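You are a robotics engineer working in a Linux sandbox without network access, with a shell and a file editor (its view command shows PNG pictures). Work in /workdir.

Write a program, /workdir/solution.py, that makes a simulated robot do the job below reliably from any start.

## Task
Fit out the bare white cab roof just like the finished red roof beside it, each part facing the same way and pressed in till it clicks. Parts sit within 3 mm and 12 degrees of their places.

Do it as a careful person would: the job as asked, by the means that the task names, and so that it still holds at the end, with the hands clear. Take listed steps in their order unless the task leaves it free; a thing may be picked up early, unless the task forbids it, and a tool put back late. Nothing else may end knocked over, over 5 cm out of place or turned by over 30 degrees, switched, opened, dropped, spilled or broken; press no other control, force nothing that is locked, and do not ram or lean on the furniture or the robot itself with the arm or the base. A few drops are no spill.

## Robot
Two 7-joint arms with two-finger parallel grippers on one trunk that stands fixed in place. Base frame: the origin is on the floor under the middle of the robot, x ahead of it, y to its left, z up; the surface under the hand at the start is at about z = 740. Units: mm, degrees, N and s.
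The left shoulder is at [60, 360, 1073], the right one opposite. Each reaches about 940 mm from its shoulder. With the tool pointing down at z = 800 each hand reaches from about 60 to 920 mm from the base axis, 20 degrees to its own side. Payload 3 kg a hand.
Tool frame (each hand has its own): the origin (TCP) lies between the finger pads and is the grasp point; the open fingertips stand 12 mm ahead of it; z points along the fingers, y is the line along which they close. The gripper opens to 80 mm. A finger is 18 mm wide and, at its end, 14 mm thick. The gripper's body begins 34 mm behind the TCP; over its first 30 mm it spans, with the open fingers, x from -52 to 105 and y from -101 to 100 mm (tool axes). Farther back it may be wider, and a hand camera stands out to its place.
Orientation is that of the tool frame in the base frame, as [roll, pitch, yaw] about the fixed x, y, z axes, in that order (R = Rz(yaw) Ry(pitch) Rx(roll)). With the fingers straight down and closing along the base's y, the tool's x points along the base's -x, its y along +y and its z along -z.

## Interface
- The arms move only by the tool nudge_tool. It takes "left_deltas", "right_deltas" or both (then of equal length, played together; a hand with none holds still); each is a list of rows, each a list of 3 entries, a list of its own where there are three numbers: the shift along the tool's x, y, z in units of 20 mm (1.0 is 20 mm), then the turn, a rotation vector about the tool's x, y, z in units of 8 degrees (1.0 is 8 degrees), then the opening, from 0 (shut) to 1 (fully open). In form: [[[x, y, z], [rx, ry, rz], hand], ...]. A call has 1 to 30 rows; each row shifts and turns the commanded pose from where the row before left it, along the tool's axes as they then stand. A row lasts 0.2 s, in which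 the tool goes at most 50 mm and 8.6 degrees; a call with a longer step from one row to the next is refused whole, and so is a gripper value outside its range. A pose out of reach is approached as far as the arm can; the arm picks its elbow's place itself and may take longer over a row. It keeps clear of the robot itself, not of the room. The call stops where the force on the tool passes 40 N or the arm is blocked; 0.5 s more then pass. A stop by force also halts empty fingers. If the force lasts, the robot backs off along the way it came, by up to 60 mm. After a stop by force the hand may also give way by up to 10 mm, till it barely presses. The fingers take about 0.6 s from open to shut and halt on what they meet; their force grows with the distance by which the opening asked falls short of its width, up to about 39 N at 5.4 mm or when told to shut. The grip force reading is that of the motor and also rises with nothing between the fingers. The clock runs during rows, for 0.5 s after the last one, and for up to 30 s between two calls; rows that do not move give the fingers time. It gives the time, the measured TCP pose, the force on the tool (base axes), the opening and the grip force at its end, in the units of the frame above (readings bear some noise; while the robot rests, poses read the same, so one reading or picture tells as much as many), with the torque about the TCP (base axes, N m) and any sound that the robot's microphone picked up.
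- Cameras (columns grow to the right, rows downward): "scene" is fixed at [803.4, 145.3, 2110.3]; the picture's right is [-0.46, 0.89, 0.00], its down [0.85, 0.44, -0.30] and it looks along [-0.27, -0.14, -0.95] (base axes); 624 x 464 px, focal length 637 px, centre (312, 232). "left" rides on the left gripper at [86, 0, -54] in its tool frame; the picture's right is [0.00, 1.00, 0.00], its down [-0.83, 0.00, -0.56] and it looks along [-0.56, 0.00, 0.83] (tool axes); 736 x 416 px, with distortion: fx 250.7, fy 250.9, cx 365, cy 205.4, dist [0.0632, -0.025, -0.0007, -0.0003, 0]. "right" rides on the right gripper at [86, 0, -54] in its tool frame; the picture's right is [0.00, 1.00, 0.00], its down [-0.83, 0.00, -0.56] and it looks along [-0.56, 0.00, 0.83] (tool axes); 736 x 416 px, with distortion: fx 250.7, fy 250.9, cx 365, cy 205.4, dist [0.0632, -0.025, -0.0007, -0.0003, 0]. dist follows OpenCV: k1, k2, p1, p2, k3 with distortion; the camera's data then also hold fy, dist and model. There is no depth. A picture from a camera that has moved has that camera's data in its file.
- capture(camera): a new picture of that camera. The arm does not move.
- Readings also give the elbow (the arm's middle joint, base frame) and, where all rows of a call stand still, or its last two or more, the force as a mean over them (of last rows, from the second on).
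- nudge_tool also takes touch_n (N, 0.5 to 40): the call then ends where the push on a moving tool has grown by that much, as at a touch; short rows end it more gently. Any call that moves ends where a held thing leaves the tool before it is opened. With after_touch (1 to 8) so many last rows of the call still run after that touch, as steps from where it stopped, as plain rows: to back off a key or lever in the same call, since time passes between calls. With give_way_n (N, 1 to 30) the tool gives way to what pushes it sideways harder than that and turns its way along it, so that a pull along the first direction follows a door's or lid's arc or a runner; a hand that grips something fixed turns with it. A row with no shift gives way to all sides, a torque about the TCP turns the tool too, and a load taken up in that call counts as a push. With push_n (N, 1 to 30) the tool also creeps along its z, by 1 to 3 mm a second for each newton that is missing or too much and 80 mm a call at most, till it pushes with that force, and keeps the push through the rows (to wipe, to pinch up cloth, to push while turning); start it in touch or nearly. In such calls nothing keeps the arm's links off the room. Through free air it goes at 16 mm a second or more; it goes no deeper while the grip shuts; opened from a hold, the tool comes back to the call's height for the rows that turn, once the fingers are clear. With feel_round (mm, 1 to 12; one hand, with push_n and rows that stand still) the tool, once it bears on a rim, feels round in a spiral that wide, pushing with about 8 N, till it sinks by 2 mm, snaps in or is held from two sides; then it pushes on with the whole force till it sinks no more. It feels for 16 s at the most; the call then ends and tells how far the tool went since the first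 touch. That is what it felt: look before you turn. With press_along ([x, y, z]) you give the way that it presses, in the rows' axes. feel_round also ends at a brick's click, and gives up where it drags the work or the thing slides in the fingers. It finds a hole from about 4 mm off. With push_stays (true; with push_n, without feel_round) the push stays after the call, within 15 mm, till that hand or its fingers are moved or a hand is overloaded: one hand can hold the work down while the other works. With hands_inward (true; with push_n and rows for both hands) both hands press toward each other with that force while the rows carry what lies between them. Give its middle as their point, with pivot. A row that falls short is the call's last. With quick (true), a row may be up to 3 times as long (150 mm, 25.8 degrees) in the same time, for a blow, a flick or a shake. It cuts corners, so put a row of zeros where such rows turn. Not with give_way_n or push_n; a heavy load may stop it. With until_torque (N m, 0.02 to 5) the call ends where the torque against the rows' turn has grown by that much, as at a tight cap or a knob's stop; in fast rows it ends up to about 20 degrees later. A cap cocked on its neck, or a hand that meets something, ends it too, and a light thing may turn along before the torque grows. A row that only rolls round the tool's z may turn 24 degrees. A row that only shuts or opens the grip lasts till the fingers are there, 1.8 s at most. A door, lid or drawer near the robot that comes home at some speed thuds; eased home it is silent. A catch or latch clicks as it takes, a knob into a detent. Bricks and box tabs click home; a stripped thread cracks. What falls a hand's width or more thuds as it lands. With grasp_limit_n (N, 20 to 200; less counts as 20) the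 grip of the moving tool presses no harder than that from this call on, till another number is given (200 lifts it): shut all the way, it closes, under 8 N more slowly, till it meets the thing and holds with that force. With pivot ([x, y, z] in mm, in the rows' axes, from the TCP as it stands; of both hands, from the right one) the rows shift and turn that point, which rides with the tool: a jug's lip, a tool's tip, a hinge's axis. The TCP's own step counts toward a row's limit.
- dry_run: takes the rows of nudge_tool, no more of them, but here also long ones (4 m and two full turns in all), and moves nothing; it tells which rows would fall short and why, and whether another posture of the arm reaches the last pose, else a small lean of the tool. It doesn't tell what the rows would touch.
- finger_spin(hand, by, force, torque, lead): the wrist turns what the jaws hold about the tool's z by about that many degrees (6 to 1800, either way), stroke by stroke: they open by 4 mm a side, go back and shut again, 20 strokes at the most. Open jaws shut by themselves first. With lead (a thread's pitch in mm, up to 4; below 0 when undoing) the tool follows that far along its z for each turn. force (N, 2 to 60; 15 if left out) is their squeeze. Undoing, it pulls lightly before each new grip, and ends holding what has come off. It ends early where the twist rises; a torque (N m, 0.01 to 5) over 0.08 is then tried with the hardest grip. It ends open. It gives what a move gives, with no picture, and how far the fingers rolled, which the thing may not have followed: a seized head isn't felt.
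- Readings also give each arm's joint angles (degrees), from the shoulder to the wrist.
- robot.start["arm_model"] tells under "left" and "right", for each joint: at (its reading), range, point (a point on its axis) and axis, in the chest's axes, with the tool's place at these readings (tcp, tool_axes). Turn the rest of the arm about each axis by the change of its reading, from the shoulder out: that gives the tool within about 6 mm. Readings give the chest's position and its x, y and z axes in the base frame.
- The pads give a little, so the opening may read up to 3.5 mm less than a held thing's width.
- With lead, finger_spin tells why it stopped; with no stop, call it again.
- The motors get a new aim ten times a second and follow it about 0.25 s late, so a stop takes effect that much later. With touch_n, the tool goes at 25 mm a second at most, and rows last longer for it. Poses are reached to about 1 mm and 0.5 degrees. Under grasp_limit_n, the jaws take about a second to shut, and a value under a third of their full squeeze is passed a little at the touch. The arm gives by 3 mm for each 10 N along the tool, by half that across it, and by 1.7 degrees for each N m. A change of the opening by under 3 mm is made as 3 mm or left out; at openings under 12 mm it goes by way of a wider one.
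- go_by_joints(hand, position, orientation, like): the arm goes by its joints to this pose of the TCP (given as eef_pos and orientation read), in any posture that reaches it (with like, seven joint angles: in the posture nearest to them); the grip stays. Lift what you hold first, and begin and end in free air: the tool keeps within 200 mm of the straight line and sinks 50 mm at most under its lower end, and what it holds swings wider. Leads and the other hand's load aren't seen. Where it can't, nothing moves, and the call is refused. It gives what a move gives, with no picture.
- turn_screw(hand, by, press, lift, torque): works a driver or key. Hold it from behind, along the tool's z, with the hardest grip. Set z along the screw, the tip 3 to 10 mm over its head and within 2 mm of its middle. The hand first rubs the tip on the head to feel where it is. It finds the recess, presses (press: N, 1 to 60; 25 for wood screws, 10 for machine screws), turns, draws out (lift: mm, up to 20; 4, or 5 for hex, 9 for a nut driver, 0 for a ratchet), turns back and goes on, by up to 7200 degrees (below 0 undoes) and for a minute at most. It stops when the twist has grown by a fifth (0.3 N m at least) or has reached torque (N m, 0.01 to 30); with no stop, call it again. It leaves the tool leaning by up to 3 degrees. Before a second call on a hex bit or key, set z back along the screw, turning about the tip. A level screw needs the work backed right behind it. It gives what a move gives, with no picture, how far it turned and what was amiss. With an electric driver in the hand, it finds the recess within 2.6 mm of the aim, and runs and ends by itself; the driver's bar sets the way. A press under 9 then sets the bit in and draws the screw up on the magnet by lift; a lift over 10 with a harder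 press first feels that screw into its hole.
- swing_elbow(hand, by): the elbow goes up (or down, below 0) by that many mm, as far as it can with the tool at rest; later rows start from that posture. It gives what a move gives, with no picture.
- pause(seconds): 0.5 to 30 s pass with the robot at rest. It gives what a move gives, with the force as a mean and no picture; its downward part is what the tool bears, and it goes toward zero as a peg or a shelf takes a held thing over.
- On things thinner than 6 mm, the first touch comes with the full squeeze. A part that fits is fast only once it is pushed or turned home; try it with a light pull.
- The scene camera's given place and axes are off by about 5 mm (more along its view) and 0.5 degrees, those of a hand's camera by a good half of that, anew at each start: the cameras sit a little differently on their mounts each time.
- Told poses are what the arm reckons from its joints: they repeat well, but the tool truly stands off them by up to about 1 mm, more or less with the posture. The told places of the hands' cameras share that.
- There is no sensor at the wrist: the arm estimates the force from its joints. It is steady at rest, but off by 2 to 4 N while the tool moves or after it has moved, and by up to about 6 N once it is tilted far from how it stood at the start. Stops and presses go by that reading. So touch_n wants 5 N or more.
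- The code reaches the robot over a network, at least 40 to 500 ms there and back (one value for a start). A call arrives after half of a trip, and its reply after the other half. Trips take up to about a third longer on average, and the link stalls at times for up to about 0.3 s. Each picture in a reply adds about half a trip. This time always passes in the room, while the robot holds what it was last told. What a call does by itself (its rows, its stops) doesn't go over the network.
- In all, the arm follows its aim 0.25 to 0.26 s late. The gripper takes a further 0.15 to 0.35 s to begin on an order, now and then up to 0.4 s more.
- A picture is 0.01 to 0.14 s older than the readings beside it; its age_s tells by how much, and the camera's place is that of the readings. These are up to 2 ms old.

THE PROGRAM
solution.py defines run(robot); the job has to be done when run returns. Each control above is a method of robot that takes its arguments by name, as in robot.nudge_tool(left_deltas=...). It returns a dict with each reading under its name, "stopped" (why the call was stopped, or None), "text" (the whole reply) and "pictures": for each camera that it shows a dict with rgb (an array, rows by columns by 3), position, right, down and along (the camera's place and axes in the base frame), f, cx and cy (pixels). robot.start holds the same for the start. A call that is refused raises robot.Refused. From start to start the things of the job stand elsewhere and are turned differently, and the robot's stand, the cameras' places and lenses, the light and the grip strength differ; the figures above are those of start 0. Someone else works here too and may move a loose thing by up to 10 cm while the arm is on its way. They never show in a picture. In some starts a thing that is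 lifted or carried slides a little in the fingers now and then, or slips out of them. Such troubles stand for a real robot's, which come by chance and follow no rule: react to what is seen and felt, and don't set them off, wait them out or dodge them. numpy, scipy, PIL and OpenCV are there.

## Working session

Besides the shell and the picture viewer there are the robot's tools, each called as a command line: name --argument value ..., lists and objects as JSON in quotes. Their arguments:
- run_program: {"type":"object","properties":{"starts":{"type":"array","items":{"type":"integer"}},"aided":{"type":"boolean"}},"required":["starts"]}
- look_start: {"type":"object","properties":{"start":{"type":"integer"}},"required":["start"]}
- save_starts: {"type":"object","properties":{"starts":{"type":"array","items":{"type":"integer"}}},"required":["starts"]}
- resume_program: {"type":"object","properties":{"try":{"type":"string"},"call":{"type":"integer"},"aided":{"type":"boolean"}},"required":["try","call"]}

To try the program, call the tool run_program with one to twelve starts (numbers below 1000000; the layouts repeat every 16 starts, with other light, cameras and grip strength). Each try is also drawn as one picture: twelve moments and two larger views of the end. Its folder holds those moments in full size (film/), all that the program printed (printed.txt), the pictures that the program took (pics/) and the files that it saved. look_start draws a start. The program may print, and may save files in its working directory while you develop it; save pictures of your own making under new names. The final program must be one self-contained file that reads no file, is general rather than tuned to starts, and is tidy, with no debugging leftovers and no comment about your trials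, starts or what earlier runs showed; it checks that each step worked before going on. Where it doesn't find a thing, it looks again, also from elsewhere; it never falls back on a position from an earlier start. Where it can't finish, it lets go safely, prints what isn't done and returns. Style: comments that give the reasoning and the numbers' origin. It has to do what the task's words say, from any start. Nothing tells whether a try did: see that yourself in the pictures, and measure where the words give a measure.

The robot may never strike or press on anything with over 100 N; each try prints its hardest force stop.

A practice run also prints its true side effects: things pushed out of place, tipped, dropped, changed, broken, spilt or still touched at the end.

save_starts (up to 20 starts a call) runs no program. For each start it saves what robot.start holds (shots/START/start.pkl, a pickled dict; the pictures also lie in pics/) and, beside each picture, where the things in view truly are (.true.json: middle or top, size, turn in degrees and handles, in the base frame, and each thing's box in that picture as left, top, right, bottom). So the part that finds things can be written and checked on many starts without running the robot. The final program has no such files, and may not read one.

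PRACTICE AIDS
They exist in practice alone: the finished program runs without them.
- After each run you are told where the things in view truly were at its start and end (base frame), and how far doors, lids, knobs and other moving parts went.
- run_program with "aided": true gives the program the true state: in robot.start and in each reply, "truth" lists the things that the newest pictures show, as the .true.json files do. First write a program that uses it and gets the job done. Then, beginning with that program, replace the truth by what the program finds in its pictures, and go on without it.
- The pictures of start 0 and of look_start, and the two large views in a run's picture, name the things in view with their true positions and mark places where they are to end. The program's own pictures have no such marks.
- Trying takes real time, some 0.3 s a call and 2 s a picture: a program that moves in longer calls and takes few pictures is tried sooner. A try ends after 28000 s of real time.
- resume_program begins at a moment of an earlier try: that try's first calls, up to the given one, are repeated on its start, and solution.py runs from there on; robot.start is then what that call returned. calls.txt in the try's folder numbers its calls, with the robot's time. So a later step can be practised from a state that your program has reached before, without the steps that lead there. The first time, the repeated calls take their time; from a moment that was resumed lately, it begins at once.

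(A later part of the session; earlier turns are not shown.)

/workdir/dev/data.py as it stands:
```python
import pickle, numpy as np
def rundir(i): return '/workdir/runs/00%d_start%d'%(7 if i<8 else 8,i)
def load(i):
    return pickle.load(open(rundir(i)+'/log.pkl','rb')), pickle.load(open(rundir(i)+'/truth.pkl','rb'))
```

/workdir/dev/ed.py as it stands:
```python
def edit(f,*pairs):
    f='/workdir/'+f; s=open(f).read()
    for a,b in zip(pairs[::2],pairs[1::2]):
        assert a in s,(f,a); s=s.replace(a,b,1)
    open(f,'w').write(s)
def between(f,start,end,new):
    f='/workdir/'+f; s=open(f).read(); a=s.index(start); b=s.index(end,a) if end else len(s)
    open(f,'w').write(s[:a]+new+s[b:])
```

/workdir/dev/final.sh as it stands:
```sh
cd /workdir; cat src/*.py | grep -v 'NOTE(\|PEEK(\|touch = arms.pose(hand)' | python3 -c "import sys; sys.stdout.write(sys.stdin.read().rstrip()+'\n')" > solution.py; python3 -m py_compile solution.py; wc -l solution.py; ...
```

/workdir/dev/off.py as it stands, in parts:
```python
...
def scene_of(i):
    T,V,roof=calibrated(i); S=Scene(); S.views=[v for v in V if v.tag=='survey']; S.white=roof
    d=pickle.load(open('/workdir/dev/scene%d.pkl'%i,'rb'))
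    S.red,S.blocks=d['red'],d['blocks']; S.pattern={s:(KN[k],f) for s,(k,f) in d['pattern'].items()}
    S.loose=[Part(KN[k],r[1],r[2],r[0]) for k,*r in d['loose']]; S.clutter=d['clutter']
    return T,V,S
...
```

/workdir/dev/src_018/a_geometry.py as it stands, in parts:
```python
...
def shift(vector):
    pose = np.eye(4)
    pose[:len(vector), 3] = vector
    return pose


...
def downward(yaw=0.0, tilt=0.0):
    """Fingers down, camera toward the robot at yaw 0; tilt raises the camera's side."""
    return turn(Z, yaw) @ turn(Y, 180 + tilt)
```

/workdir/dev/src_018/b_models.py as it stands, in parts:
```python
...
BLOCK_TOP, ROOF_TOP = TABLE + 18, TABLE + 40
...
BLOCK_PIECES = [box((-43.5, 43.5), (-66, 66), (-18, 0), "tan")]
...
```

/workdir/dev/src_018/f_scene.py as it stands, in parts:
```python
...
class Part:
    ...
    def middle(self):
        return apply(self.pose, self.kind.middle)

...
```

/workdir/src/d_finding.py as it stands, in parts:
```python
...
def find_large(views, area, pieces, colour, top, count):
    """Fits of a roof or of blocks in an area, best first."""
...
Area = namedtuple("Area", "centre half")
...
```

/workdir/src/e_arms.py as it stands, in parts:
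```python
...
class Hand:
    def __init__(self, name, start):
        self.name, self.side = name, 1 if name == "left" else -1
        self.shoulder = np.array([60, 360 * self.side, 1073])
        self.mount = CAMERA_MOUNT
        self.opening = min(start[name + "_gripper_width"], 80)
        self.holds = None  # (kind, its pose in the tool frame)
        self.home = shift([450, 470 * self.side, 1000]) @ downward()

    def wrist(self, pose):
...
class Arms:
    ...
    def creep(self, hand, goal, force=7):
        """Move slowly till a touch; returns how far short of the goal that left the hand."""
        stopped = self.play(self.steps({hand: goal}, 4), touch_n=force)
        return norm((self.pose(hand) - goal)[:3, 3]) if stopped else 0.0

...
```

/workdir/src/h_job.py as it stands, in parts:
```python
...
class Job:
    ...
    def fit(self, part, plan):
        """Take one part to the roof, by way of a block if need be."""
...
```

```bash
cd /workdir && sed -n 830,1250p solution.py
```

```text
            raise Trouble(f"a move was refused: {refusal}") from refusal

    def play(self, paths, **options):
        """Run the hands along their paths; returns why the robot stopped early, if it did."""
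        rows = {hand.name + "_deltas": rows_through(self.pose(hand), path, hand.opening)
                for hand, path in paths.items()}
        for first in range(0, max(map(len, rows.values())), 30):
            self.call(self.robot.nudge_tool, **options,
                      **{name: each[first:first + 30] for name, each in rows.items()})
            self.clicked |= bool(re.search("heard:.*snap", self.reply["text"]))
            if self.reply["stopped"]:
                break
        self.check_loads()
        return self.reply["stopped"]

    def steps(self, goals, pace):
        """Paths of equal length in rows of at most pace mm and 8.2 degrees (8.6 are allowed)."""
        count = int(max(norm((goal - self.pose(hand))[:3, 3]) for hand, goal in goals.items()) / pace) + 1
        while True:
            paths = {hand: hand.path(self.pose(hand), goal, count) for hand, goal in goals.items()}
            largest = max(8 * norm(row[1]) for hand, path in paths.items()
                          for row in rows_through(self.pose(hand), path, 0))
            if largest <= 8.2:
                return paths
            count = int(count * largest / 8.2) + 1

    def move(self, goals):
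        """Move through free air and come to rest; at half the pace with a part, lest it be flung."""
        paths = self.steps(goals, 22 if any(hand.holds for hand in goals) else 45)
        stopped = self.play({hand: path + path[-1:] for hand, path in paths.items()})
        # Fingers that only brushed a thing are also told that it has left them; the width decides.
        if stopped and "left the tool" not in stopped:
            raise Trouble(f"a move was stopped: {stopped}")

    def go(self, hand, goal, tolerance=8.0):
        """Move one hand till it is within so many mm, and half as many degrees, of its goal.

        Rows count along the tool's own axes, so a long move ends a few mm off.
        """
        def miss():
            error = inv(self.pose(hand)) @ goal
            return max(norm(error[:3, 3]), 2 * np.degrees(Rotation.from_matrix(error[:3, :3]).magnitude()))

        for _ in range(3):
            if miss() > tolerance:
                self.move({hand: goal})
        if miss() > tolerance + 2:
            raise Trouble(f"the {hand.name} hand fell short of its goal")

    def withdraw(self, hand):
        self.go(hand, hand.above(self.pose(hand)))

    def travel(self, hand, goal, tolerance=8.0):
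        """Back out along the fingers, cross over, and advance along them to the goal."""
        self.withdraw(hand)
        self.go(hand, hand.above(goal))
        self.go(hand, goal, tolerance)

    def go_home(self, hand):
        """Get out of the other hand's way, and raise an elbow that has drifted aside."""
        self.travel(hand, hand.home)
        if abs(self.reply[hand.name + "_joint angles"][2]) > 30:
            with suppress(Trouble):  # if that is refused, the arm works on as it stands
                self.call(self.robot.go_by_joints, hand=hand.name, position=hand.home[:3, 3].tolist(),
                          orientation=[180, 0, 180], like=[0, -20, 0, 150, 0, 50, 0])

    def creep(self, hand, goal, force=7):
        """Move slowly till a touch; returns how far short of the goal that left the hand."""
        stopped = self.play(self.steps({hand: goal}, 4), touch_n=force)
        return norm((self.pose(hand) - goal)[:3, 3]) if stopped else 0.0

    def set_jaws(self, hand, opening):
        hand.opening = opening
        self.play({hand: [self.pose(hand)] * 2})

    def grips(self, hand, width, slack=0.0):
        """Whether the shut jaws hold something that wide.  The pads give about 1 mm."""
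        return max(0.6, width - 2.5 - slack) < self.width(hand) < width + 1.5

    def release(self, hand, opening):
        hand.holds = None
        self.set_jaws(hand, opening)
        self.withdraw(hand)

    def check_loads(self):
        """Shut jaws that held a part read under 0.6 once it has slipped out."""
        for hand in self.hands:
            if hand.holds and self.width(hand) < 0.6:
                name, hand.holds = hand.holds[0].name, None
                raise Trouble(f"the {name} slipped out of the {hand.name} hand")

    def look(self, hand):
        """A picture, with what the hand holds masked."""
        picture = self.robot.capture(camera=hand.name)["pictures"][hand.name]
        view = View(picture, hand, self.pose(hand), self.width(hand))
        for piece in moved(hand.holds[0].pieces, view.tool @ hand.holds[1]) if hand.holds else []:
            view.hide(piece.corners, 5)
        return view

    def look_from(self, hand, pose):
        self.travel(hand, hand.drawn_in(pose))
        return self.look(hand)


def camera_at(position, yaw=0.0, tilt=0.0):
    """The tool pose that puts the camera at a position."""
    return shift(position) @ downward(yaw, tilt) @ shift(-CAMERA_MOUNT[:3, 3])


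# --------------------------------------------------------------------- scene

class Part:
    """A loose part: its kind, the height it rests on, how well it was seen and its pose."""

    def __init__(self, kind, level, score, pose):
        self.kind, self.level, self.score, self.pose = kind, level, score, pose

    @property
    def middle(self):
        return apply(self.pose, self.kind.middle)

    @property
    def upright(self):
        return angle(self.pose[:3, 2], Z) < 45


def within(pose, half, points):
    """Which points lie, seen from above, in a rectangle about a pose."""
    return (np.abs(apply(inv(pose), points)[..., :2]) < half).all(-1)


ROOF_HALF, BLOCK_HALF = np.array([88, 84]), np.array([43.5, 66])


class Scene:
    """What is known of the table."""

    def __init__(self):
        self.views, self.first_views = [], []  # the latest survey and the first
        self.white = self.red = None
        self.blocks, self.loose = [], []
        self.pattern = {}  # socket: (kind, facing), as on the red roof
        self.fitted = set()
        self.clutter = np.zeros((0, 3))
        self.troubles = Counter()  # by kind; where there was any, a part may have fallen
        self.doubts = []  # (kind, place, loss of score) for each look or grasp that came to nothing
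        self.bad_grasps = []

    def seat(self, roof, socket):
        return roof @ shift(socket[0]) @ turn(Z, self.pattern[socket][1])

    def open_sockets(self, kind=None):
        return [socket for socket, (wanted, _) in self.pattern.items()
                if socket not in self.fitted and kind in (None, wanted)]

    def seated(self):
        """(kind, pose) of the parts on both roofs."""
        return [(self.pattern[socket][0], self.seat(roof, socket))
                for roof, sockets in ((self.red, self.pattern), (self.white, self.fitted)) for socket in sockets]

    def doubt(self, part):
        """Mark a candidate down for later surveys; only a little if it was plainly seen."""
        self.doubts.append((part.kind, part.middle, 0.04 if part.score > 0.28 else 0.18))

    def colour_of(self, kind, level, place):
        """What sets a part off from the top that it rests on."""
        if level == ROOF_TOP and kind.colour == "light" and within(self.white, ROOF_HALF, [*place[:2], 0]):
            return None
        return kind.colour or ("lit" if level == TABLE else None)

    def read_socket(self, views, roof, socket):
        """(kind, facing) of the part that best explains what the views show in a socket.

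        A lamp's facing shows mainly in its chrome rim, which stands out on red alone.
        """
        place, sort = socket

        def score(option):
            kind, seat = option[0], roof @ shift(place) @ turn(Z, option[1])
            near = nearest_views(views, apply(seat, corners_of(kind.pieces)), 4)
            colours = [self.colour_of(kind, ROOF_TOP, seat[:3, 3])] + ["chrome"] * (roof is self.red)
            return sum(match(near, kind.pieces[1:], colour, shift(apply(seat, kind.middle)), [seat], 2.5, 0.6)[0].score
                       for colour in colours)

        return max([(kind, facing) for kind in KINDS if kind.socket == sort
                    for facing in {0, 180} - set(kind.alike[1:])], key=score)

    def level_at(self, point):
        """The height of the level top under a point; None over a roof's sloping front."""
        for roof in (self.white, self.red):
            if within(roof, ROOF_HALF, point):
                return ROOF_TOP if apply(inv(roof), point)[1] > -47 else None
        return BLOCK_TOP if any(within(block, BLOCK_HALF, point) for block in self.blocks) else TABLE

    def obstacles(self, near, level=TABLE, without=None):
        """Points on all that stands higher than level within a hand's span of a place."""
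        things = [(ROOF_SURFACE, roof) for roof in (self.white, self.red)]
        things += [(BLOCK_SURFACE, block) for block in self.blocks]
        things += [(part.kind.surface[::3], part.pose) for part in self.loose if part is not without]
        things += [(kind.surface[::3], pose) for kind, pose in self.seated()]
        points = np.vstack([self.clutter, *[apply(pose, surface) for surface, pose in things]])
        reach = norm(points[:, :2] - near[:2], axis=1)
        # Only the fingers come lower than 30 mm over the level, and they stay within 80.
        return points[(points[:, 2] > level + 1.5) & (reach < np.where(points[:, 2] > level + 30, 170, 90))]

    def free_spots(self, part):
        """Places on the blocks' middle lines that show plain wood all round a part's middle."""
        for block, along in product(self.blocks, (-42, 42, 0)):
            patch = Grid(block @ shift(along * Y), 12, 2)
            rgb, seen = nearest_views(self.views, patch.points.reshape(-1, 3), 1)[0].sample(patch.points)
            others = [other.middle for other in self.loose if other is not part]
            if (colour_share(rgb, "tan") * seen).mean() > 0.9 and all(
                    apart(other, patch.pose[:3, 3]) > 36 for other in others):
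                yield patch.pose[:3, 3]

    def unhidden(self, views, level):
        """The views without what roofs, their parts and blocks hide of things that rest on a level."""
        solids = [apply(roof, ROOF_SURFACE[::11]) for roof in (self.white, self.red)]
        solids += [apply(block, BLOCK_SURFACE[::7]) for block in self.blocks]
        solids += [piece.corners for kind, pose in self.seated() for piece in moved(kind.pieces[1:], pose)]
        return [view.behind(solids, level + 9) for view in views]

    def find_parts(self, area, kinds, fallen):
        """Loose parts of these kinds on the blocks and on the table within an area.

        Fallen parts may also lie on a roof, and in so many ways that other things would
        pass for them.  So these count only as far as they are new since the first survey.
        """
        tops = [(TABLE, area)] + [(BLOCK_TOP, Area(block[:2, 3], 75)) for block in self.blocks]
        tops += [(ROOF_TOP, Area(roof[:2, 3], 110)) for roof in (self.white, self.red) if fallen]
        found = []
        for level, patch in tops:
            surveys = [self.unhidden(views, level) for views in [self.views, self.first_views][:1 + fallen]]
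            mosaics = {}
            for kind in kinds:
                placings = kind.placings(level, fallen)
                if not placings:
                    continue
                colour = self.colour_of(kind, level, patch.centre)
                # The mosaic is sharp in one plane: that of a flat top, else 9 mm up.
                height = 22 if kind.socket == "large" else 9
                grid = Grid(shift([*patch.centre, level + height]), patch.half, 1.0)
                if (height, colour) not in mosaics:
                    mosaics[height, colour] = [mosaic(views, grid, colour) for views in surveys]
                poses = [shift(level * Z) @ pose for pose in placings]
                rough = scan(mosaics[height, colour], grid, kind.pieces, colour, poses, 40)
                for place in self.likely_places(kind, rough, level, patch):
                    found.append(Part(kind, level, *fit_new_part(surveys, kind, colour, place, placings)))
        return found

    def likely_places(self, kind, rough, level, patch):
        """The places on one top that are worth a proper fit; more for a dark part, which is faint."""
        sockets = [self.seat(self.white, socket)[:3, 3] for socket in self.open_sockets(kind)]
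        middles = [apply(fit.pose, kind.middle) for fit in rough if fit.score > -0.12]
        places = [np.array([*middle[:2], level]) for middle in middles if self.level_at(middle) == level]
        # A part that slips out over its socket may drop into it, unclicked.
        return places[:(len(sockets) + 1) * (1 if kind.colour else 3)] + [
            place for place in sockets if level == ROOF_TOP and apart(place, patch.centre) < patch.half]

    def list_parts(self, area):
        """Take the likeliest candidates for the parts that are still to be fitted.

        Those count more that were listed before, and those less that came to nothing.
        """
        kinds = [kind for kind in KINDS if self.open_sockets(kind)]
        found = self.find_parts(area, kinds, False)
        if strays := [kind for kind in kinds if self.troubles[kind]]:
            found += self.find_parts(area, strays, True)
        for part in found:
            known = any(other.kind is part.kind and apart(other.middle, part.middle) < 8 for other in self.loose)
            part.score += 0.15 * (known and part.score > 0.18) - sum(
                loss for kind, place, loss in self.doubts if kind is part.kind and apart(place, part.middle) < 15)
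        self.loose = []
        for part in sorted(found, key=lambda part: -part.score):
            wanted = len(self.open_sockets(part.kind)) - sum(other.kind is part.kind for other in self.loose)
            if wanted and part.score > 0 and all(apart(part.middle, other.middle) > 14 for other in self.loose):
                self.loose.append(part)

    def find_clutter(self, area):
        """Points on whatever else shows against the dark table.

        Heights are not measured: small things count as stray screws, others as 35 mm tall.
        """
        grid = Grid(shift([*area.centre, TABLE + 3]), area.half, 1.5)
        points = grid.points
        lit, seen = np.ones(grid.shape), np.zeros(grid.shape, bool)
        for view in self.views:
            rgb, sees = view.sample(points)
            lit = np.where(sees, np.minimum(lit, 1 - colour_share(rgb, "dark")), lit)
            seen |= sees > 0
        other = (lit > 0.5) & seen
        for pose, half in [(self.white, ROOF_HALF), (self.red, ROOF_HALF), *[(b, BLOCK_HALF) for b in self.blocks]]:
            other &= ~within(pose, half + 8, points)
        for part in self.loose:
            cover = np.zeros(grid.shape, np.uint8)
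            outline = cv2.convexHull(grid.cells(apply(part.pose, part.kind.surface)).astype(np.int32))
            other &= cv2.dilate(cv2.fillConvexPoly(cover, outline, 1), np.ones((5, 5))) == 0
        labels, count = ndimage.label(other)
        areas = np.bincount(labels.ravel())[labels] * grid.cell ** 2
        # Specks of paint are smaller than 14 square mm.  What lies nearer the robot than
        # the roofs by over 100 mm and is large is the floor beyond the table's edge.
        floor = (areas > 150) & (points[..., 0] < min(self.white[0, 3], self.red[0, 3]) - 100)
        points[..., 2] = TABLE + np.where(areas > 150, 35, 6)
        return points[other & (areas > 14) & ~floor]


# --------------------------------------------------------------------- plans

AMPLE = 4.0  # air round the fingers beyond which more gains nothing; fits are good to 1.5
SOLE = 1.3  # the fingertips stay this far over the top that a part rests on

Grasp = namedtuple("Grasp", "tool held opening width room")  # held: the part in the tool frame
Fitting = namedtuple("Fitting", "picker grasp fitter hold socket spin room")
Moving = namedtuple("Moving", "picker grasp pose level room")


def clearance(tool, opening, points):
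    """The air between the points and a hand that advances to this pose; negative if they meet."""
    local = apply(inv(tool), points)
    x, y, z = local.T
    # Over 15 mm it is not counted, which spares most of the points.
    x, y, z = local[(z < -18) | (z < 27) & (abs(x) < 26) & (abs(y) < opening / 2 + 40)].T[..., None]
    least, most, half, front = hand_boxes(opening).T
    return np.max([least - x, x - most, abs(y) - half, z - front], 0).min(initial=15)


def lowest(tool, opening):
    """The height of a hand's lowest corner."""
    least, most, half, front = hand_boxes(opening).T
    x, y, z, height = tool[2]
    return height + (np.minimum(x * least, x * most) - abs(y) * half + z * front).min()


def opened(tool, held, width, level, points):
    """The grasp with the widest jaws that have ample room, else with the narrowest safe ones."""
    for spare in (12, 9, 6):
        # Openings under 12 are reached by way of a wider one.
        opening = max(width + spare, 13)
        room = clearance(tool, opening, points)
        if room >= AMPLE:
            break
    return Grasp(tool, held, opening, width, min(room, AMPLE if lowest(tool, opening) > level else -50))


def head_grasps(part, points):
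    """Each (hold, grasp) from above on an upright part."""
    return [(hold, opened(part.pose @ turn(Z, spin) @ inv(hold), hold, part.kind.width(hold), part.level, points))
            for hold, spin in product(part.kind.holds, part.kind.alike)]


def peg_grasp(part, points):
    """From above on the last 6 mm of a lying part's peg, the camera turned away from its head."""
    outward, peg = unit(-part.pose[:3, 2] * (1, 1, 0)), -PEG_LENGTH / 2 * Z
    body = apply(part.pose, corners_of(part.kind.pieces[1:]))
    # A finger is 18 wide and stays 2 mm off the foot.
    tcp = part.pose[:3, 3] + outward * (((body - part.pose[:3, 3]) @ outward).max() + 11)
    tcp[2] = max(part.level + 12 + SOLE, apply(part.pose, peg)[2])
    tool = shift(tcp) @ downward(heading(-outward))
    held = inv(tool) @ part.pose
    # The jaws square a peg that lies rolled a little.
    side = max([*held[:3, :2].T, *-held[:3, :2].T], key=lambda normal: normal[1])
    held = shift(apply(held, peg)) @ swing(side, Y) @ shift(-apply(held, peg)) @ held
    return opened(tool, held, np.ptp(apply(held, part.kind.pieces[0].corners)[:, 1]), part.level, points)


def pinches(part, points):
    """Grasps anywhere on a part, to lift it out of a place too tight for the others.

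    Their room is marked down for all that makes a pinch less sure.
    """
    surface = apply(part.pose, part.kind.surface)
    for tilt, lift in product((0, -15, 15), (0, 3)):
        height = part.level + SOLE + lift - lowest(downward(0, tilt), 20)
        for along, yaw in product((0, -4, 4, -8, 8, -12, 12), range(0, 360, 10)):
            tool = shift([*part.middle[:2], height]) @ turn(Z, yaw) @ shift(along * X) @ downward(0, tilt)
            local = apply(inv(tool), surface)
            between = local[(abs(local[:, 0]) < 9) & (abs(local[:, 2] - 3) < 9)]
            if len(between) < 100 or local[:, 2].min() < -32:
                continue
            ends = between[:, 1].min(), between[:, 1].max()
            width = np.ptp(ends)
            # Contacts within 2 mm of a pad's rim may slip off it.
            inner = between[(abs(between[:, 0]) < 7) & (abs(between[:, 2] - 3) < 7)]
            contacts = [inner[abs(inner[:, 1] - end) < 0.5][:, [0, 2]] for end in ends]
            if width < 55 and all(map(len, contacts)):
                # Rubber pads hold contacts that are up to 30 degrees askew.
                askew = norm(contacts[0][:, None] - contacts[1], axis=-1).min() / width
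                aside = max(abs(each[:, 0]).min() for each in contacts)
                if askew < 0.55:
                    tool = tool @ shift(np.mean(ends) * Y)
                    grasp = opened(tool, inv(tool) @ part.pose, width, part.level, points)
                    doubt = 2 * askew + 0.02 * (abs(tilt) + abs(along) + aside ** 2) + 0.1 * lift + 0.01 * width
                    yield grasp._replace(room=grasp.room - doubt)


class Planner:
    """Chooses hands and grasps that reach and that touch nothing else."""

    def __init__(self, scene, hands):
        self.scene, self.hands = scene, hands
        self.favourite = None  # the hand that is already there

    def meeting(self, giver):
        """Where a hand offers a part to the other.

        The hands meet at a right angle, the giver leaning 65 degrees and the taker 25:
        by the arm model that leaves every joint 15 degrees to spare.
        """
        place = [np.clip(self.scene.white[0, 3], 500, 620), 0, 950]
        return shift(place) @ turn(X, -65 * giver.side) @ downward(-90 * giver.side)

    def room(self, grasp):
        """A grasp's room, less 3 mm for each like it that has failed."""
        return grasp.room - 3 * sum(norm((tool - grasp.tool)[:3, 3]) < 8 and angle(tool[:3, 0], grasp.tool[:3, 0]) < 25
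                                    for tool in self.scene.bad_grasps)

    def worth(self, plan):
        """A plan's room; for under 0.7 mm more it is not worth changing hands."""
        return plan.room + 0.7 * (plan.picker is self.favourite)

    def insertions(self, part):
```

```bash
cd /workdir && sed -n 1250,1675p solution.py
```

```text
    def insertions(self, part):
        """Each way to press this part into the white roof, as a Fitting still without its pick."""
        kind, options = part.kind, []
        for socket in self.scene.open_sockets(kind):
            seat = self.scene.seat(self.scene.white, socket)
            points = self.scene.obstacles(seat[:3, 3], ROOF_TOP, part)
            for hold, spin in product(kind.holds, kind.alike):
                tool = seat @ turn(Z, spin) @ inv(hold)
                # Sockets are known 2 mm better than loose parts.
                room = opened(tool, hold, kind.width(hold), ROOF_TOP, points).room + 2
                options += [Fitting(None, None, hand, hold, socket, spin, room)
                            for hand in self.hands if hand.reaches(tool)]
        return options

    def fitting(self, part, insertions, without):
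        """The roomiest way to take a part straight to its socket, or None."""
        points = self.scene.obstacles(part.middle, part.level, without)
        picks = head_grasps(part, points) if part.upright else product(part.kind.holds, [peg_grasp(part, points)])
        plans = []
        for (hold, grasp), (picker, other) in product(picks, (self.hands, self.hands[::-1])):
            fitter = picker if part.upright else other
            if picker.reaches(grasp.tool) and (
                    part.upright or fitter.reaches(self.meeting(picker) @ grasp.held @ inv(hold))):
                plans += [plan._replace(picker=picker, grasp=grasp, room=min(plan.room, self.room(grasp)))
                          for plan in insertions if plan.hold is hold and plan.fitter is fitter]

        def merit(plan):
            # Among equals, the arms that stretch, turn and lean least.
            tool = self.scene.seat(self.scene.white, plan.socket) @ turn(Z, plan.spin) @ inv(plan.hold)
            strain = [apart(hand.shoulder, pose[:3, 3]) + abs(hand.wrist(pose)[1])
                      for hand, pose in ((plan.picker, plan.grasp.tool), (plan.fitter, tool))]
            return self.worth(plan) - sum(strain) / 1000 - angle(tool[:3, 2], -Z) / 10

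        return max(plans, key=merit, default=None)

    def stagings(self, part, hand, grasp):
        """Each way for a hand to put a part down, turned anyhow, on a free spot of a block."""
        for spot, yaw in product(self.scene.free_spots(part), range(0, 360, 20)):
            carry = shift(spot) @ turn(Z, yaw) @ shift([*-part.middle[:2], -part.level])
            tool = carry @ grasp.tool
            if hand.reaches(tool):
                room = clearance(tool, grasp.opening, self.scene.obstacles(spot, spot[2], part))
                yield Moving(hand, grasp, carry @ part.pose, spot[2], min(room, AMPLE))

    def moving(self, part, insertions):
        """The roomiest way to move a part to where it can be fitted from, or None."""
        points = self.scene.obstacles(part.middle, part.level, part)
        grasps = [*pinches(part, points), *[grasp for _, grasp in head_grasps(part, points) if part.upright]]
        grasps.sort(key=self.room, reverse=True)
        plans = []
        for hand in self.hands:
            for grasp in [grasp for grasp in grasps if hand.reaches(grasp.tool)][:1]:
                for plan in self.stagings(part, hand, grasp):
                    then = self.fitting(Part(part.kind, plan.level, 1, plan.pose), insertions, part)
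                    if then and min(plan.room, then.room) > AMPLE / 2:
                        whole = plan._replace(room=self.room(grasp))
                        plans.append((self.worth(whole) + plan.room + then.room, whole))
        return max(plans, key=lambda item: item[0], default=(0, None))[1]

    def trapped(self, part):
        """Whether the parts to come on the white roof would keep the palm from reaching it."""
        if apart(part.middle, self.scene.white[:3, 3]) > 230 or part.level > TABLE:
            return False
        full = copy.copy(self.scene)
        full.fitted, full.loose = [socket for socket, (kind, _) in full.pattern.items() if kind.name != "aerial"], []
        return not any(grasp.room > AMPLE / 2 and any(hand.reaches(grasp.tool) for hand in self.hands)
                       for grasp in pinches(part, full.obstacles(part.middle)))

    def plan(self, part):
        """Fit a part at once where there is room for that, else move it first if that is easier."""
        insertions = self.insertions(part)
        direct = self.fitting(part, insertions, part)
        if direct and direct.room > AMPLE / 2:
            return direct
        plans = filter(None, [direct, self.moving(part, insertions)])
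        return max(plans, key=self.worth, default=None)

    def next_part(self):
        """The part to take next, and a plan for it; None if no part can be reached.

        The roof fills up and the aerial is in every hand's way, so parts near the roof
        come first and the aerial last.  A part with little room waits for its neighbours
        to go, unless it has none and waiting would trap it.  What may have fallen is seen
        to at once, but what fails again and again lets the others pass.
        """
        loose = self.scene.loose
        trapped = [part for part in loose if self.trapped(part)]
        focus = trapped[0].middle if trapped else self.scene.white[:3, 3]
        tight = []

        def rank(part):
            troubles = self.scene.troubles[part.kind]
            return (part.level < ROOF_TOP, part.kind.name == "aerial", troubles // 3, not troubles,
                    apart(part.middle, focus))

        for part in sorted(loose, key=rank):
            plan = self.plan(part)
            alone = sum(apart(part.middle, other.middle) < 40 for other in loose) == 1
            if plan and plan.room > (-1 if alone and part in trapped else 1.5):
                return part, plan
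            tight += [(part, plan)] if plan else []
        return max(tight, key=lambda item: item[1].room, default=None)

    def lookouts(self, hand, part):
        """Up to three poses for close pictures of a part, from different sides and past all that is near."""
        points = self.scene.obstacles(part.middle, part.level + 8, part)
        options, chosen = [], []
        for yaw, height in product(range(0, 360, 30), (80, 100, 135)):
            # With the TCP 35 past the part, the shut fingers stay out of the camera's line.
            tool = shift([*part.middle[:2], part.level + height]) @ downward(yaw) @ shift(-35 * X)
            if hand.reaches(tool) and clearance(tool, 0, points) > 12:
                sight = frame(part.middle, (tool @ hand.mount)[:3, 3] - part.middle, Y)
                free = norm(apply(inv(sight), points)[:, :2], axis=1).min(initial=14)
                options.append((free - height / 20 - abs(hand.wrist(tool)[1]) / 100, tool))
        options.sort(key=lambda option: -option[0])
        for merit, tool in options:
            wanted = len(chosen) < 2 or len(chosen) == 2 and merit > options[0][0] - 3
            if wanted and all(angle(tool[:3, 0], other[:3, 0]) > 80 for other in chosen):
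                chosen.append(tool)
        return sorted(chosen, key=lambda tool: hand.wrist(tool)[1])


# ----------------------------------------------------------------------- job

class Job:
    def __init__(self, robot):
        self.arms, self.scene = Arms(robot), Scene()
        self.planner = Planner(self.scene, self.arms.hands)
        self.centre = None  # where the white roof stood at first

    # Looking

    def look_both(self, left, right, tilt):
        """A picture from each hand, with the cameras at these places."""
        arms = self.arms
        for hand in arms.hands:
            hand.opening = 0
        arms.move({hand: hand.drawn_in(camera_at(place, 0, tilt)) for hand, place in zip(arms.hands, (left, right))})
        return [arms.look(hand) for hand in arms.hands]

    def sweep(self, centre):
        """Twelve pictures from 240 over the table, close enough to see into the gaps."""
        x, y = centre
        self.scene.views = []
        for ahead, tilt, columns in ((-110, 25, (0, 130, 260)), (30, 8, (260, 130, 0))):
            for across in columns:
                self.scene.views += self.look_both([x + ahead, y + 90 + across, 980],
                                                   [x + ahead, y - 300 + across, 980], tilt)
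        self.arms.move({hand: hand.home for hand in self.arms.hands})

    def get_bearings(self):
        """Find the white roof and calibrate both cameras on its sockets."""
        arms, scene = self.arms, self.scene
        for x in (490, 620, 380):
            views = self.look_both([x, 230, 1090], [x, -230, 1090], 20)
            fit = find_sockets(views, Grid(shift([520, 0, ROOF_TOP]), (300, 500), 2))
            if fit.score > 0.35:  # the roof scores over 0.55
                break
        else:
            raise Trouble("the white roof was not found")
        scene.white, self.centre = fit.pose, fit.pose[:2, 3]
        self.sweep(self.centre)
        scene.first_views = scene.views
        for hand in arms.hands:
            around = []
            for yaw, tilt, back, up in ((0, 10, 50, 185), (90, 20, 50, 185), (180, 25, 50, 185), (90, 0, 110, 150)):
                yaw *= -hand.side
                place = fit.pose[:3, 3] + apply(turn(Z, yaw), [-back, 0, up])
                around.append(arms.look_from(hand, camera_at(place, yaw, tilt)))
            arms.go_home(hand)
            roof = calibrate(hand, [view for view in views + scene.views if view.hand is hand], around, fit.pose)
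            if roof is None:
                raise Trouble(f"the {hand.name} camera could not be calibrated")
            scene.white = roof

    def views_of(self, roof):
        """Two close pictures of a roof, at a right angle to each other."""
        arms = self.arms
        hand = min(arms.hands, key=lambda hand: apart(hand.shoulder, roof[:3, 3]))
        arms.go_home(arms.other(hand))
        hand.opening = 0
        views = [arms.look_from(hand, camera_at(roof[:3, 3] + apply(turn(Z, yaw), [-50, 0, 190]), yaw, 15))
                 for yaw in (0, -90 * hand.side)]
        arms.go_home(hand)
        return views

    def read_pattern(self):
        """Read from the red roof what belongs in each socket."""
        scene = self.scene
        views = self.views_of(scene.red)
        scene.red = refine(views, roof_pieces("red"), "red", scene.red, 0.7, 4, 1.0).pose
        scene.pattern = {socket: scene.read_socket(scene.views + views, scene.red, socket) for socket in SOCKETS}

    def check_roof(self):
        """Compare the white roof with the pattern.  A socket that shows empty is to be done again."""
        scene = self.scene
        views = self.views_of(scene.white)
        fit = find_large(views, Area(scene.white[:2, 3], 240), roof_pieces("light"), "light", ROOF_TOP, 1)[0]
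        scene.white = fit.pose
        for socket, (kind, _) in scene.pattern.items():
            if all(socket_pixel(view, scene.white, socket) is not None for view in views):
                scene.fitted.discard(socket)
            elif scene.read_socket(views, scene.white, socket)[0] is not kind:
                print(f"The {kind.name} at {socket[0][:2]} does not look like the one on the red roof.")

    def take_stock(self, again):
        """Find the roofs, the blocks, the loose parts and all else in the latest sweep."""
        scene = self.scene
        area = Area(scene.white[:2, 3], (300, 520))
        if again:
            scene.white = find_large(scene.views, area, roof_pieces("light"), "light", ROOF_TOP, 1)[0].pose
        scene.red = find_large(scene.views, area, roof_pieces("red"), "red", ROOF_TOP, 1)[0].pose
        blocks = find_large(scene.views, area, BLOCK_PIECES, "tan", BLOCK_TOP, 2)
        scene.blocks = [fit.pose for fit in blocks if fit.score > 0.3]
        if not scene.pattern:
            self.read_pattern()
        area = Area(self.centre, (270, 420))
        scene.list_parts(area)
        scene.clutter = scene.find_clutter(area)

    def follow_roof(self, hand):
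        """Find the white roof again after it has been moved."""
        arms, scene, views = self.arms, self.scene, []
        for ahead, across, tilt in ((-110, -60, 25), (-110, 60, 25), (-10, 0, 10)):
            views.append(arms.look_from(hand, camera_at(scene.white[:3, 3] + (ahead, across, 240), 0, tilt)))
        fit = find_large(views, Area(scene.white[:2, 3], 240), roof_pieces("light"), "light", ROOF_TOP, 1)[0]
        if fit.score < 0.1:
            raise Trouble("the white roof was lost from sight")
        scene.white = fit.pose

    def sight_socket(self, hand, socket, above):
        """Correct the white roof's pose from right over a socket; above is in the roof's frame."""
        arms, scene = self.arms, self.scene
        sockets = sorted(scene.open_sockets(), key=lambda other: other != socket)
        for aside in ((0, 0), (-30, 0), (0, 30)):
            arms.travel(hand, hand.drawn_in(hand.above(scene.white @ above) @ shift(aside), 778), 3)
            roof = seen_roof(arms.look(hand), scene.white, sockets)
            if roof is not None:
                scene.white = roof
                return
            self.follow_roof(hand)
        raise Trouble(f"the socket for the {hand.holds[0].name} is not seen to be free")

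    def inspect(self, hand, part):
        """Measure a part's pose in close pictures, right before that hand takes it."""
        scene, kind, place = self.scene, part.kind, np.array([*part.middle[:2], part.level])
        hand.opening = 0
        views = [self.arms.look_from(hand, pose) for pose in self.planner.lookouts(hand, part)]
        fit = views and fit_part(scene.unhidden(views, part.level), kind, scene.colour_of(kind, part.level, place),
                                 place, kind.placings(part.level, scene.troubles[kind] > 0), 16, 0.6)
        # Parts score over 0.28 in such pictures, the table's edge and narrow gaps up to 0.2.
        if not fit or fit.score < 0.2 or scene.level_at(apply(fit.pose, kind.middle)) != part.level:
            part.score = 0
            scene.loose.remove(part)
            scene.doubt(part)
            raise Trouble(f"the {kind.name} is not where it seemed to be")
        part.score, part.pose = fit

    # Handling

    def pick(self, part, plan):
        arms, name, hand, grasp = self.arms, part.kind.name, plan.picker, plan.grasp
        hand.opening = grasp.opening
        arms.travel(hand, grasp.tool @ shift(-45 * Z), 0.8)
        short = arms.creep(hand, grasp.tool)
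        if short < 3:
            arms.set_jaws(hand, 0)
        # In a mere pinch the part may turn to a narrower side.
        if short >= 3 or not arms.grips(hand, grasp.width, 0.4 * grasp.width * isinstance(plan, Moving)):
            self.scene.bad_grasps.append(grasp.tool)
            self.scene.doubt(part)
            arms.release(hand, grasp.opening)
            raise Trouble(f"the fingers met something above the {name}" if short >= 3
                          else f"the fingers did not close on the {name} as they should")
        hand.holds = part.kind, grasp.held
        self.scene.loose.remove(part)

    def put_down(self, plan):
        """Lower the held part to its planned pose, or till it touches, and let it go."""
        arms, hand, tool = self.arms, plan.picker, plan.pose @ inv(plan.grasp.held)
        arms.travel(hand, shift(20 * Z) @ tool, 2)
        arms.creep(hand, tool, 6)
        arms.release(hand, plan.grasp.opening)

    def hand_over(self, giver, taker, hold):
        """Pass a part from a grip on its peg to a grip on its head."""
        arms = self.arms
        kind, held = giver.holds
        arms.travel(giver, self.planner.meeting(giver))
        # On a part that lay aslant the fingers, 28 to either side, would meet the giver's.
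        hold = shift(max(28 * abs(held[2, 2]) - 2, 0) * Z) @ hold
        goal, width = arms.pose(giver) @ held @ inv(hold), kind.width(hold)
        taker.opening = width + 16
        arms.go(taker, goal @ shift(-130 * Z))
        arms.go(taker, goal @ shift(-50 * Z), 0.8)
        short = arms.creep(taker, goal)
        if short < 3:
            arms.set_jaws(taker, 0)
        if not arms.grips(taker, width):
            arms.set_jaws(taker, width + 16)
            raise Trouble(f"the {kind.name} could not be handed over")
        giver.holds, taker.holds = None, (kind, hold)
        arms.set_jaws(giver, max(arms.width(giver) + 16, 22))
        arms.go(taker, goal @ shift(-40 * Z))
        arms.go(giver, arms.pose(giver) @ shift(-100 * Z))
        arms.go_home(giver)

    def press_in(self, hand, socket, spin):
        """Press the held part into its socket till it clicks, and let it go."""
        arms, scene = self.arms, self.scene
        kind, hold = hand.holds
        seated = scene.seat(np.eye(4), socket) @ turn(Z, spin) @ inv(hold)
        push = dict(push_n=30, press_along=(-hold[:3, 2]).tolist())
        arms.clicked = False
        try:
            for spiral in (4, 4, 7):
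                self.sight_socket(hand, socket, seated)
                goal = scene.white @ seated
                arms.go(hand, shift(45 * Z) @ goal)
                arms.go(hand, shift(18 * Z) @ goal, 0.8)
                # A peg that enters meets the catch 2 mm short; one on the rim stands 6 to 8 short.
                short = arms.creep(hand, goal, 6)
                if short < 4.5:
                    arms.play({hand: [arms.pose(hand)] * 4}, **push)
                if short < 15 and not arms.clicked:
                    arms.play({hand: [arms.pose(hand)] * 3}, feel_round=spiral, **push)
                if arms.clicked:
                    arms.release(hand, max(kind.width(hold) + 6, 13))
                    return
        finally:
            # The click counts even if the part left the fingers with it.
            if arms.clicked:
                scene.fitted.add(socket)
        raise Trouble(f"the {kind.name} did not click in")

    def fit(self, part, plan):
        """Take one part to the roof, by way of a block if need be."""
        for _ in range(5):
            hand = self.planner.favourite = plan.picker
            self.arms.go_home(self.arms.other(hand))
            self.inspect(hand, part)
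            plan = self.planner.plan(part)
            self.planner.favourite = None
            if plan is None:
                break
            if plan.picker is not hand:
                continue
            self.pick(part, plan)
            if isinstance(plan, Fitting):
                if plan.fitter is not hand:
                    self.hand_over(hand, plan.fitter, plan.hold)
                self.press_in(plan.fitter, plan.socket, plan.spin)
                return
            self.put_down(plan)
            part.pose, part.level = plan.pose, plan.level
            self.scene.loose.append(part)
            plan = self.planner.plan(part) or plan
        self.scene.doubt(part)
        raise Trouble(f"no hand can take the {part.kind.name} from where it lies")

    def set_aside(self, hand):
        """Put down a part that could not be fitted: on a block, or else right below the hand."""
        arms = self.arms
        kind, held = hand.holds
        pose, opening = downward() @ held, max(arms.width(hand) + 14, 13)
        part = Part(kind, min(apply(pose, kind.surface)[:, 2].min(), -12 - SOLE), 0, pose)
        plans = self.planner.stagings(part, hand, Grasp(downward(), held, opening, 0, 0))
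        if plan := max(plans, key=lambda plan: plan.room, default=None):
            self.put_down(plan)
        else:
            arms.go(hand, shift(arms.pose(hand)[:3, 3]) @ downward())
            arms.creep(hand, shift([*arms.pose(hand)[:2, 3], TABLE - part.level]) @ downward())
            arms.release(hand, opening)

    def recover(self):
        """Get the hands apart, empty and home; the empty one goes first."""
        arms = self.arms
        for _ in range(4):
            try:
                hands = sorted(arms.hands, key=lambda hand: bool(hand.holds))
                if norm((arms.pose(arms.left) - arms.pose(arms.right))[:3, 3]) < 200:
                    for hand in hands:
                        arms.go(hand, arms.pose(hand) @ shift(-90 * Z), 20)
                for hand in hands:
                    if hand.holds:
                        self.set_aside(hand)
                    arms.go_home(hand)
                return
            except Trouble as trouble:
                print(trouble)

    def fit_all(self):
        """Fit the listed parts till a step fails.  What is amiss may have fallen."""
        while choice := self.planner.next_part():
            try:
                self.fit(*choice)
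            except Trouble:
                self.scene.troubles[choice[0].kind] += 1
                raise
        self.scene.troubles.update(kind for kind in KINDS if self.scene.open_sockets(kind))

    def work(self):
        scene, idle = self.scene, 0
        # Each round that fits nothing is followed by a survey from elsewhere.
        offsets = [(0, 0), (0, 0), (60, 65), (0, 0), (-60, -65), (0, 0), (60, -65), (-60, 65)]
        while idle < len(offsets) and len(scene.fitted) < len(SOCKETS):
            done = len(scene.fitted)
            try:
                if scene.pattern:
                    self.sweep(self.centre + offsets[idle])
                else:
                    self.get_bearings()
                self.take_stock(bool(scene.pattern))
                self.fit_all()
                if not scene.open_sockets():
                    self.check_roof()
            except Trouble as trouble:
                print(trouble)
            self.recover()
            idle = 0 if len(scene.fitted) > done else idle + 1
        missing = [scene.pattern[socket][0].name for socket in scene.open_sockets()] if scene.pattern else ["any part"]
        print("Not fitted: " + ", ".join(missing) if missing else "All parts have clicked in.")


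def run(robot):
    Job(robot).work()
```

```bash
cd /workdir && cp -r src dev/src_019 && python3 - <<'EOF'
exec(open('/workdir/dev/ed.py').read())
edit('src/e_arms.py',
'''        self.shoulder = np.array([60, 360 * self.side, 1073])
''',
'''        self.shoulder = np.array([60, 360 * self.side, 1073])  # from the data sheet
''',
'''        self.home = shift([450, 470 * self.side, 1000]) @ downward()
''',
'''        self.home = shift([450, 470 * self.side, 1000]) @ downward()  # clear of the other arm's work
''',
'''        """Move slowly till a touch; returns how far short of the goal that left the hand."""
''',
'''        """Move slowly till a touch; returns how far short of the goal that left the hand.

        The force reading strays by up to 4 N in a move, so a touch has to be firmer than that.
        """
''')
edit('src/h_job.py',
'''        scene.blocks = [fit.pose for fit in blocks if fit.score > 0.3]
''',
'''        scene.blocks = [fit.pose for fit in blocks if fit.score > 0.3]  # a block scores about 0.5
''',
'''        short = arms.creep(hand, grasp.tool)
        if short < 3:
''',
'''        short = arms.creep(hand, grasp.tool)
        # Within 3 mm of the goal a touch is merely the fingertips on the top that the part rests on.
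        if short < 3:
''',
'''        push = dict(push_n=30, press_along=(-hold[:3, 2]).tolist())
''',
'''        # Push fits take up to 30 N.  The spiral finds a hole from 4 mm off; the last one is wider.
        push = dict(push_n=30, press_along=(-hold[:3, 2]).tolist())
''',
'''        # Each round that fits nothing is followed by a survey from elsewhere.
''',
'''        # Rounds that fit nothing lead to surveys from elsewhere, shifted by half the pictures' spacing.
''',
'''        """Twelve pictures from 240 over the table, close enough to see into the gaps."""
''',
'''        """Twelve pictures from 240 over the table, close enough to see into the gaps.

        The parts lie within 300 of the white roof, and the red roof stands to its left.
        """
''')
EOF
grep -n "blocks = find_large" -A3 src/h_job.py; grep -h "blocks" runs/015_start*/notes.txt | head -8 | cut -c1-220
```

```text
95:        blocks = find_large(scene.views, area, BLOCK_PIECES, "tan", BLOCK_TOP, 2)
96-        scene.blocks = [fit.pose for fit in blocks if fit.score > 0.3]  # a block scores about 0.5
97-        if not scene.pattern:
98-            self.read_pattern()
```

```bash
cd /workdir && cat dev/off.py | head -60; sed -n 1,30p runs/015_start5/notes.txt | cut -c1-200; cat dev/logs.py
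```

```text
import glob,sys,pickle,time
for f in sorted(glob.glob('/workdir/src/*.py')): exec(compile(open(f).read(),f,'exec'))
exec(open('/workdir/dev/data.py').read())
np.set_printoptions(precision=2, suppress=True, linewidth=200)
class FakeHand:
    def __init__(s,name): s.name=name; s.mount=CAMERA_MOUNT.copy()
def mkviews(l,hands=None):
    hands=hands or {h:FakeHand(h) for h in('left','right')}; out=[]
    for tag,h,pic,rd,_ in l:
        if h=='scene': continue
        v=View(pic,hands[h],read_pose(rd,h),rd[h+'_gripper_width']); v.tag=tag; out.append(v)
    return hands,out
def tpose(t,z): return shift([*t['centre'][:2],z])@turn(Z,t['yaw'])
def named(T,n): return [t for t in T if n in t['name']]
def overlay(view,items,centre,n=100,sc=3,gamma=1):
    o=np.round(view.project(np.array(centre,float))-n/2).astype(int)
    im=cv2.warpAffine(view.rgb,np.float32([[1,0,-o[0]],[0,1,-o[1]]]),(n,n))
    im=cv2.resize((255*(im/255.)**gamma).astype(np.uint8),None,fx=sc,fy=sc,interpolation=cv2.INTER_CUBIC)
    for pieces,pose in items:
        for pc in moved(pieces,pose):
            uv=(view.project(pc.corners)-o+.5)*sc-.5
            cv2.polylines(im,[(cv2.convexHull(uv.astype(np.float32))*16).astype(np.int32)],True,(0,255,0),1,cv2.LINE_AA,4)
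    return im
def sheet_of(ims,cols,path='/workdir/v/a.png'):
    ims=list(ims)
    H=max(i.shape[0] for i in ims);W=max(i.shape[1] for i in ims)
    o=np.zeros((H*((len(ims)+cols-1)//cols),W*cols,3),np.uint8)
    for k,i in enumerate(ims): o[k//cols*H:k//cols*H+i.shape[0],k%cols*W:k%cols*W+i.shape[1]]=i
    cv2.imwrite(path,o[...,::-1])
def calibrated(i):
    l,T=load(i); hands,V=mkviews(l); c=pickle.load(open('/workdir/dev/cal.pkl','rb'))[i]
    hands['left'].mount,hands['right'].mount=c[:2]
    return T,V,c[2][0]

KN={k.name:k for k in KINDS}
def scene_of(i):
    T,V,roof=calibrated(i); S=Scene(); S.views=[v for v in V if v.tag=='survey']; S.white=roof
    d=pickle.load(open('/workdir/dev/scene%d.pkl'%i,'rb'))
    S.red,S.blocks=d['red'],d['blocks']; S.pattern={s:(KN[k],f) for s,(k,f) in d['pattern'].items()}
    S.loose=[Part(KN[k],r[1],r[2],r[0]) for k,*r in d['loose']]; S.clutter=d['clutter']
    return T,V,S
def save_scene(i,S):
    pickle.dump(dict(white=S.white,red=S.red,blocks=S.blocks,clutter=S.clutter,pattern={s:(k.name,f) for s,(k,f) in S.pattern.items()},loose=[(p.kind.name,p.pose,p.level,p.score) for p in S.loose]),open('/workdir/dev/scene%d.pkl'%i,'wb'))
def tname(k): return {'ye':'spot lamp','bl':'spot lamp','sh':'short','lo':'long','co':'cooler','be':'beacon','ae':'aerial'}[k.name[:2]]
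   84 socket (-51, -34.5, 0) [(0.5, 'yellow lamp', 0), (0.18, 'yellow lamp', 180)]
   84 socket (-17, -34.5, 0) [(0.45, 'black lamp', 0), (0.02, 'black lamp', 180)]
   84 socket (17, -34.5, 0) [(0.43, 'black lamp', 0), (-0.0, 'black lamp', 180)]
   84 socket (51, -34.5, 0) [(0.32, 'yellow lamp', 0), (0.04, 'yellow lamp', 180)]
   84 socket (-51, 33.4, 0) [(0.3, 'long horn', 0), (-0.04, 'short horn', 0)]
   84 socket (51, 33.4, 0) [(0.35, 'short horn', 0), (-0.05, 'long horn', 0)]
   84 socket (0, 21.3, 0) [(0.56, 'cooler', 0)]
   84 socket (-68, 71.2, 0) [(0.54, 'beacon', 0), (-0.41, 'aerial', 0)]
   84 socket (17, 71.2, 0) [(0.23, 'aerial', 0), (-0.52, 'beacon', 0)]
   84 socket (68, 71.2, 0) [(0.49, 'beacon', 0), (-0.51, 'aerial', 0)]
   84 stock []
  124 inspect yellow lamp 2 0.48 [380. 205. 746.] [-0.6 -1.8  0. ] down [-0. -1. -0.] err [-0.2  0.2 -0.5]
  124 plan Fitting left 4.0
  136 pick yellow lamp left short 0.0 width 6.3/7.0 room 4.0
  147    in hand far [-1.3  0.2 -0.2] tilt 25 yaw 1.0 w 6.3
  150 joints [2.0, 16.0, 26.0, 130.0, 92.0, 49.0, -140.0] [18.0, 8.0, 16.0, 129.0, 34.0, 34.0, 6.0]
  152 hand over short 0.0 width 12.4/13.0
  154    in hand after [ 0.2 -0.2 -0.4] tilt 27 yaw 1.0 w 12.4
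  163 roof moved [-0.36  0.11] 0.13
  166    in hand hover [ 0.8  0.2 -1.1] tilt 4 yaw 88.0 w 12.4
      ## 170 heard: snap
  170 press yellow lamp [0.6 0.7 4. ] [ 0.3  1.1 -3.5] True  w 12.4
  193 inspect yellow lamp 2 0.51 [407. 261. 746.] [0.2 0.7 0. ] down [-0. -1. -0.] err [ 0.1  0.2 -0.5]
  193 plan Moving left 3.5
  210 pick yellow lamp left short 0.0 width 16.4/17.9 room 3.5
  232 inspect yellow lamp 2 0.51 [537. 259. 764.] [ 0.1 -0.1  0. ] down [-0. -1. -0.] err [-0.4  0.1 -0.5]
  232 plan Fitting left 4.0
  246 pick yellow lamp left short 0.0 width 6.3/7.0 room 4.0
  255    in hand far [-0.6 -0.2  4. ] tilt 28 yaw 0.0 w 5.9
  259 joints [-52.0, 78.0, 75.0, 135.0, -40.0, 10.0, -54.0] [20.0, 7.0, 14.0, 129.0, 34.0, 35.0, 6.0]
exec(open('/workdir/dev/off.py').read())
def load_log(name):
    L=pickle.load(open('/workdir/runs/%s/log.pkl'%name,'rb')); out=[]; note=''
    hands={h:FakeHand(h) for h in('left','right')}
    for e in L:
        if e[0]=='pic':
            _,cam,pic,tool,width,mount,truth,t=e; pic=dict(pic); pic['rgb']=cv2.imdecode(pic['rgb'],1)
            hands[cam].mount=mount
            v=View(pic,hands[cam],tool,width); v.truth=truth or []; v.t=t; v.note=note; v.cam=cam; out.append(v)
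        elif e[0]=='note': note=e[1]
    return out,L
```

```bash
cd /workdir && cat > dev/p40.py <<'EOF'
exec(open('/workdir/dev/off.py').read())
for i in map(int,sys.argv[1:]):
    T,V,S=scene_of(i)
    area=Area(S.white[:2,3],(300,520))
    b=find_large(S.views,area,BLOCK_PIECES,'tan',BLOCK_TOP,3)
    d=np.array([p.middle[:2]-S.white[:2,3] for p in S.loose])
    print(i,[round(float(f.score),2) for f in b],'dx',d[:,0].min().round(),d[:,0].max().round(),'dy',d[:,1].min().round(),d[:,1].max().round(),'red',(S.red-S.white)[:2,3].round())
EOF
nproc; for g in "0 1 2 3" "4 5 6 7" "8 9 10 11" "12 13 14 15"; do OMP_NUM_THREADS=1 python3 dev/p40.py $g & done; wait
```

```text
2
8 [0.6, 0.54, 0.08] dx -116.0 111.0 dy -285.0 239.0 red [  9. 339.]
9 [0.69, 0.65, 0.09] dx -126.0 111.0 dy -277.0 183.0 red [ -6. 346.]
10 [0.66, 0.64, 0.06] dx -146.0 103.0 dy -328.0 184.0 red [ -6. 334.]
11 [0.67, 0.56, 0.1] dx -92.0 128.0 dy -284.0 228.0 red [ 51. 381.]
0 [0.65, 0.64, -0.0] dx -131.0 83.0 dy -235.0 242.0 red [ -4. 365.]
1 [0.64, 0.62, 0.01] dx -141.0 71.0 dy -294.0 187.0 red [-12. 345.]
2 [0.77, 0.74, 0.09] dx -135.0 102.0 dy -293.0 254.0 red [  0. 338.]
3 [0.65, 0.64, 0.04] dx -157.0 102.0 dy -263.0 264.0 red [-14. 357.]
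12 [0.7, 0.63, -0.01] dx -155.0 94.0 dy -325.0 220.0 red [-14. 333.]
13 [0.7, 0.67, -0.02] dx -144.0 91.0 dy -275.0 206.0 red [  3. 354.]
14 [0.69, 0.57, 0.01] dx -152.0 74.0 dy -326.0 247.0 red [  5. 337.]
15 [0.63, 0.63, 0.02] dx -93.0 146.0 dy -310.0 225.0 red [ 33. 331.]
4 [0.65, 0.59, 0.06] dx -134.0 94.0 dy -263.0 241.0 red [-30. 361.]
5 [0.73, 0.66, -0.04] dx -163.0 86.0 dy -268.0 264.0 red [-29. 346.]
6 [0.84, 0.67, 0.12] dx -122.0 120.0 dy -283.0 241.0 red [ -8. 343.]
7 [0.61, 0.6, 0.1] dx -136.0 78.0 dy -287.0 272.0 red [ 18. 351.]
```

```bash
cd /workdir && python3 - <<'EOF'
exec(open('/workdir/dev/ed.py').read())
edit('src/h_job.py',
"# a block scores about 0.5","# a block scores over 0.5",
"        The parts lie within 300 of the white roof, and the red roof stands to its left.\n",
"        They take in the parts, up to 330 to either side of the white roof, and the red roof.\n")
EOF
bash dev/final.sh
```

```text
1683 solution.py
```

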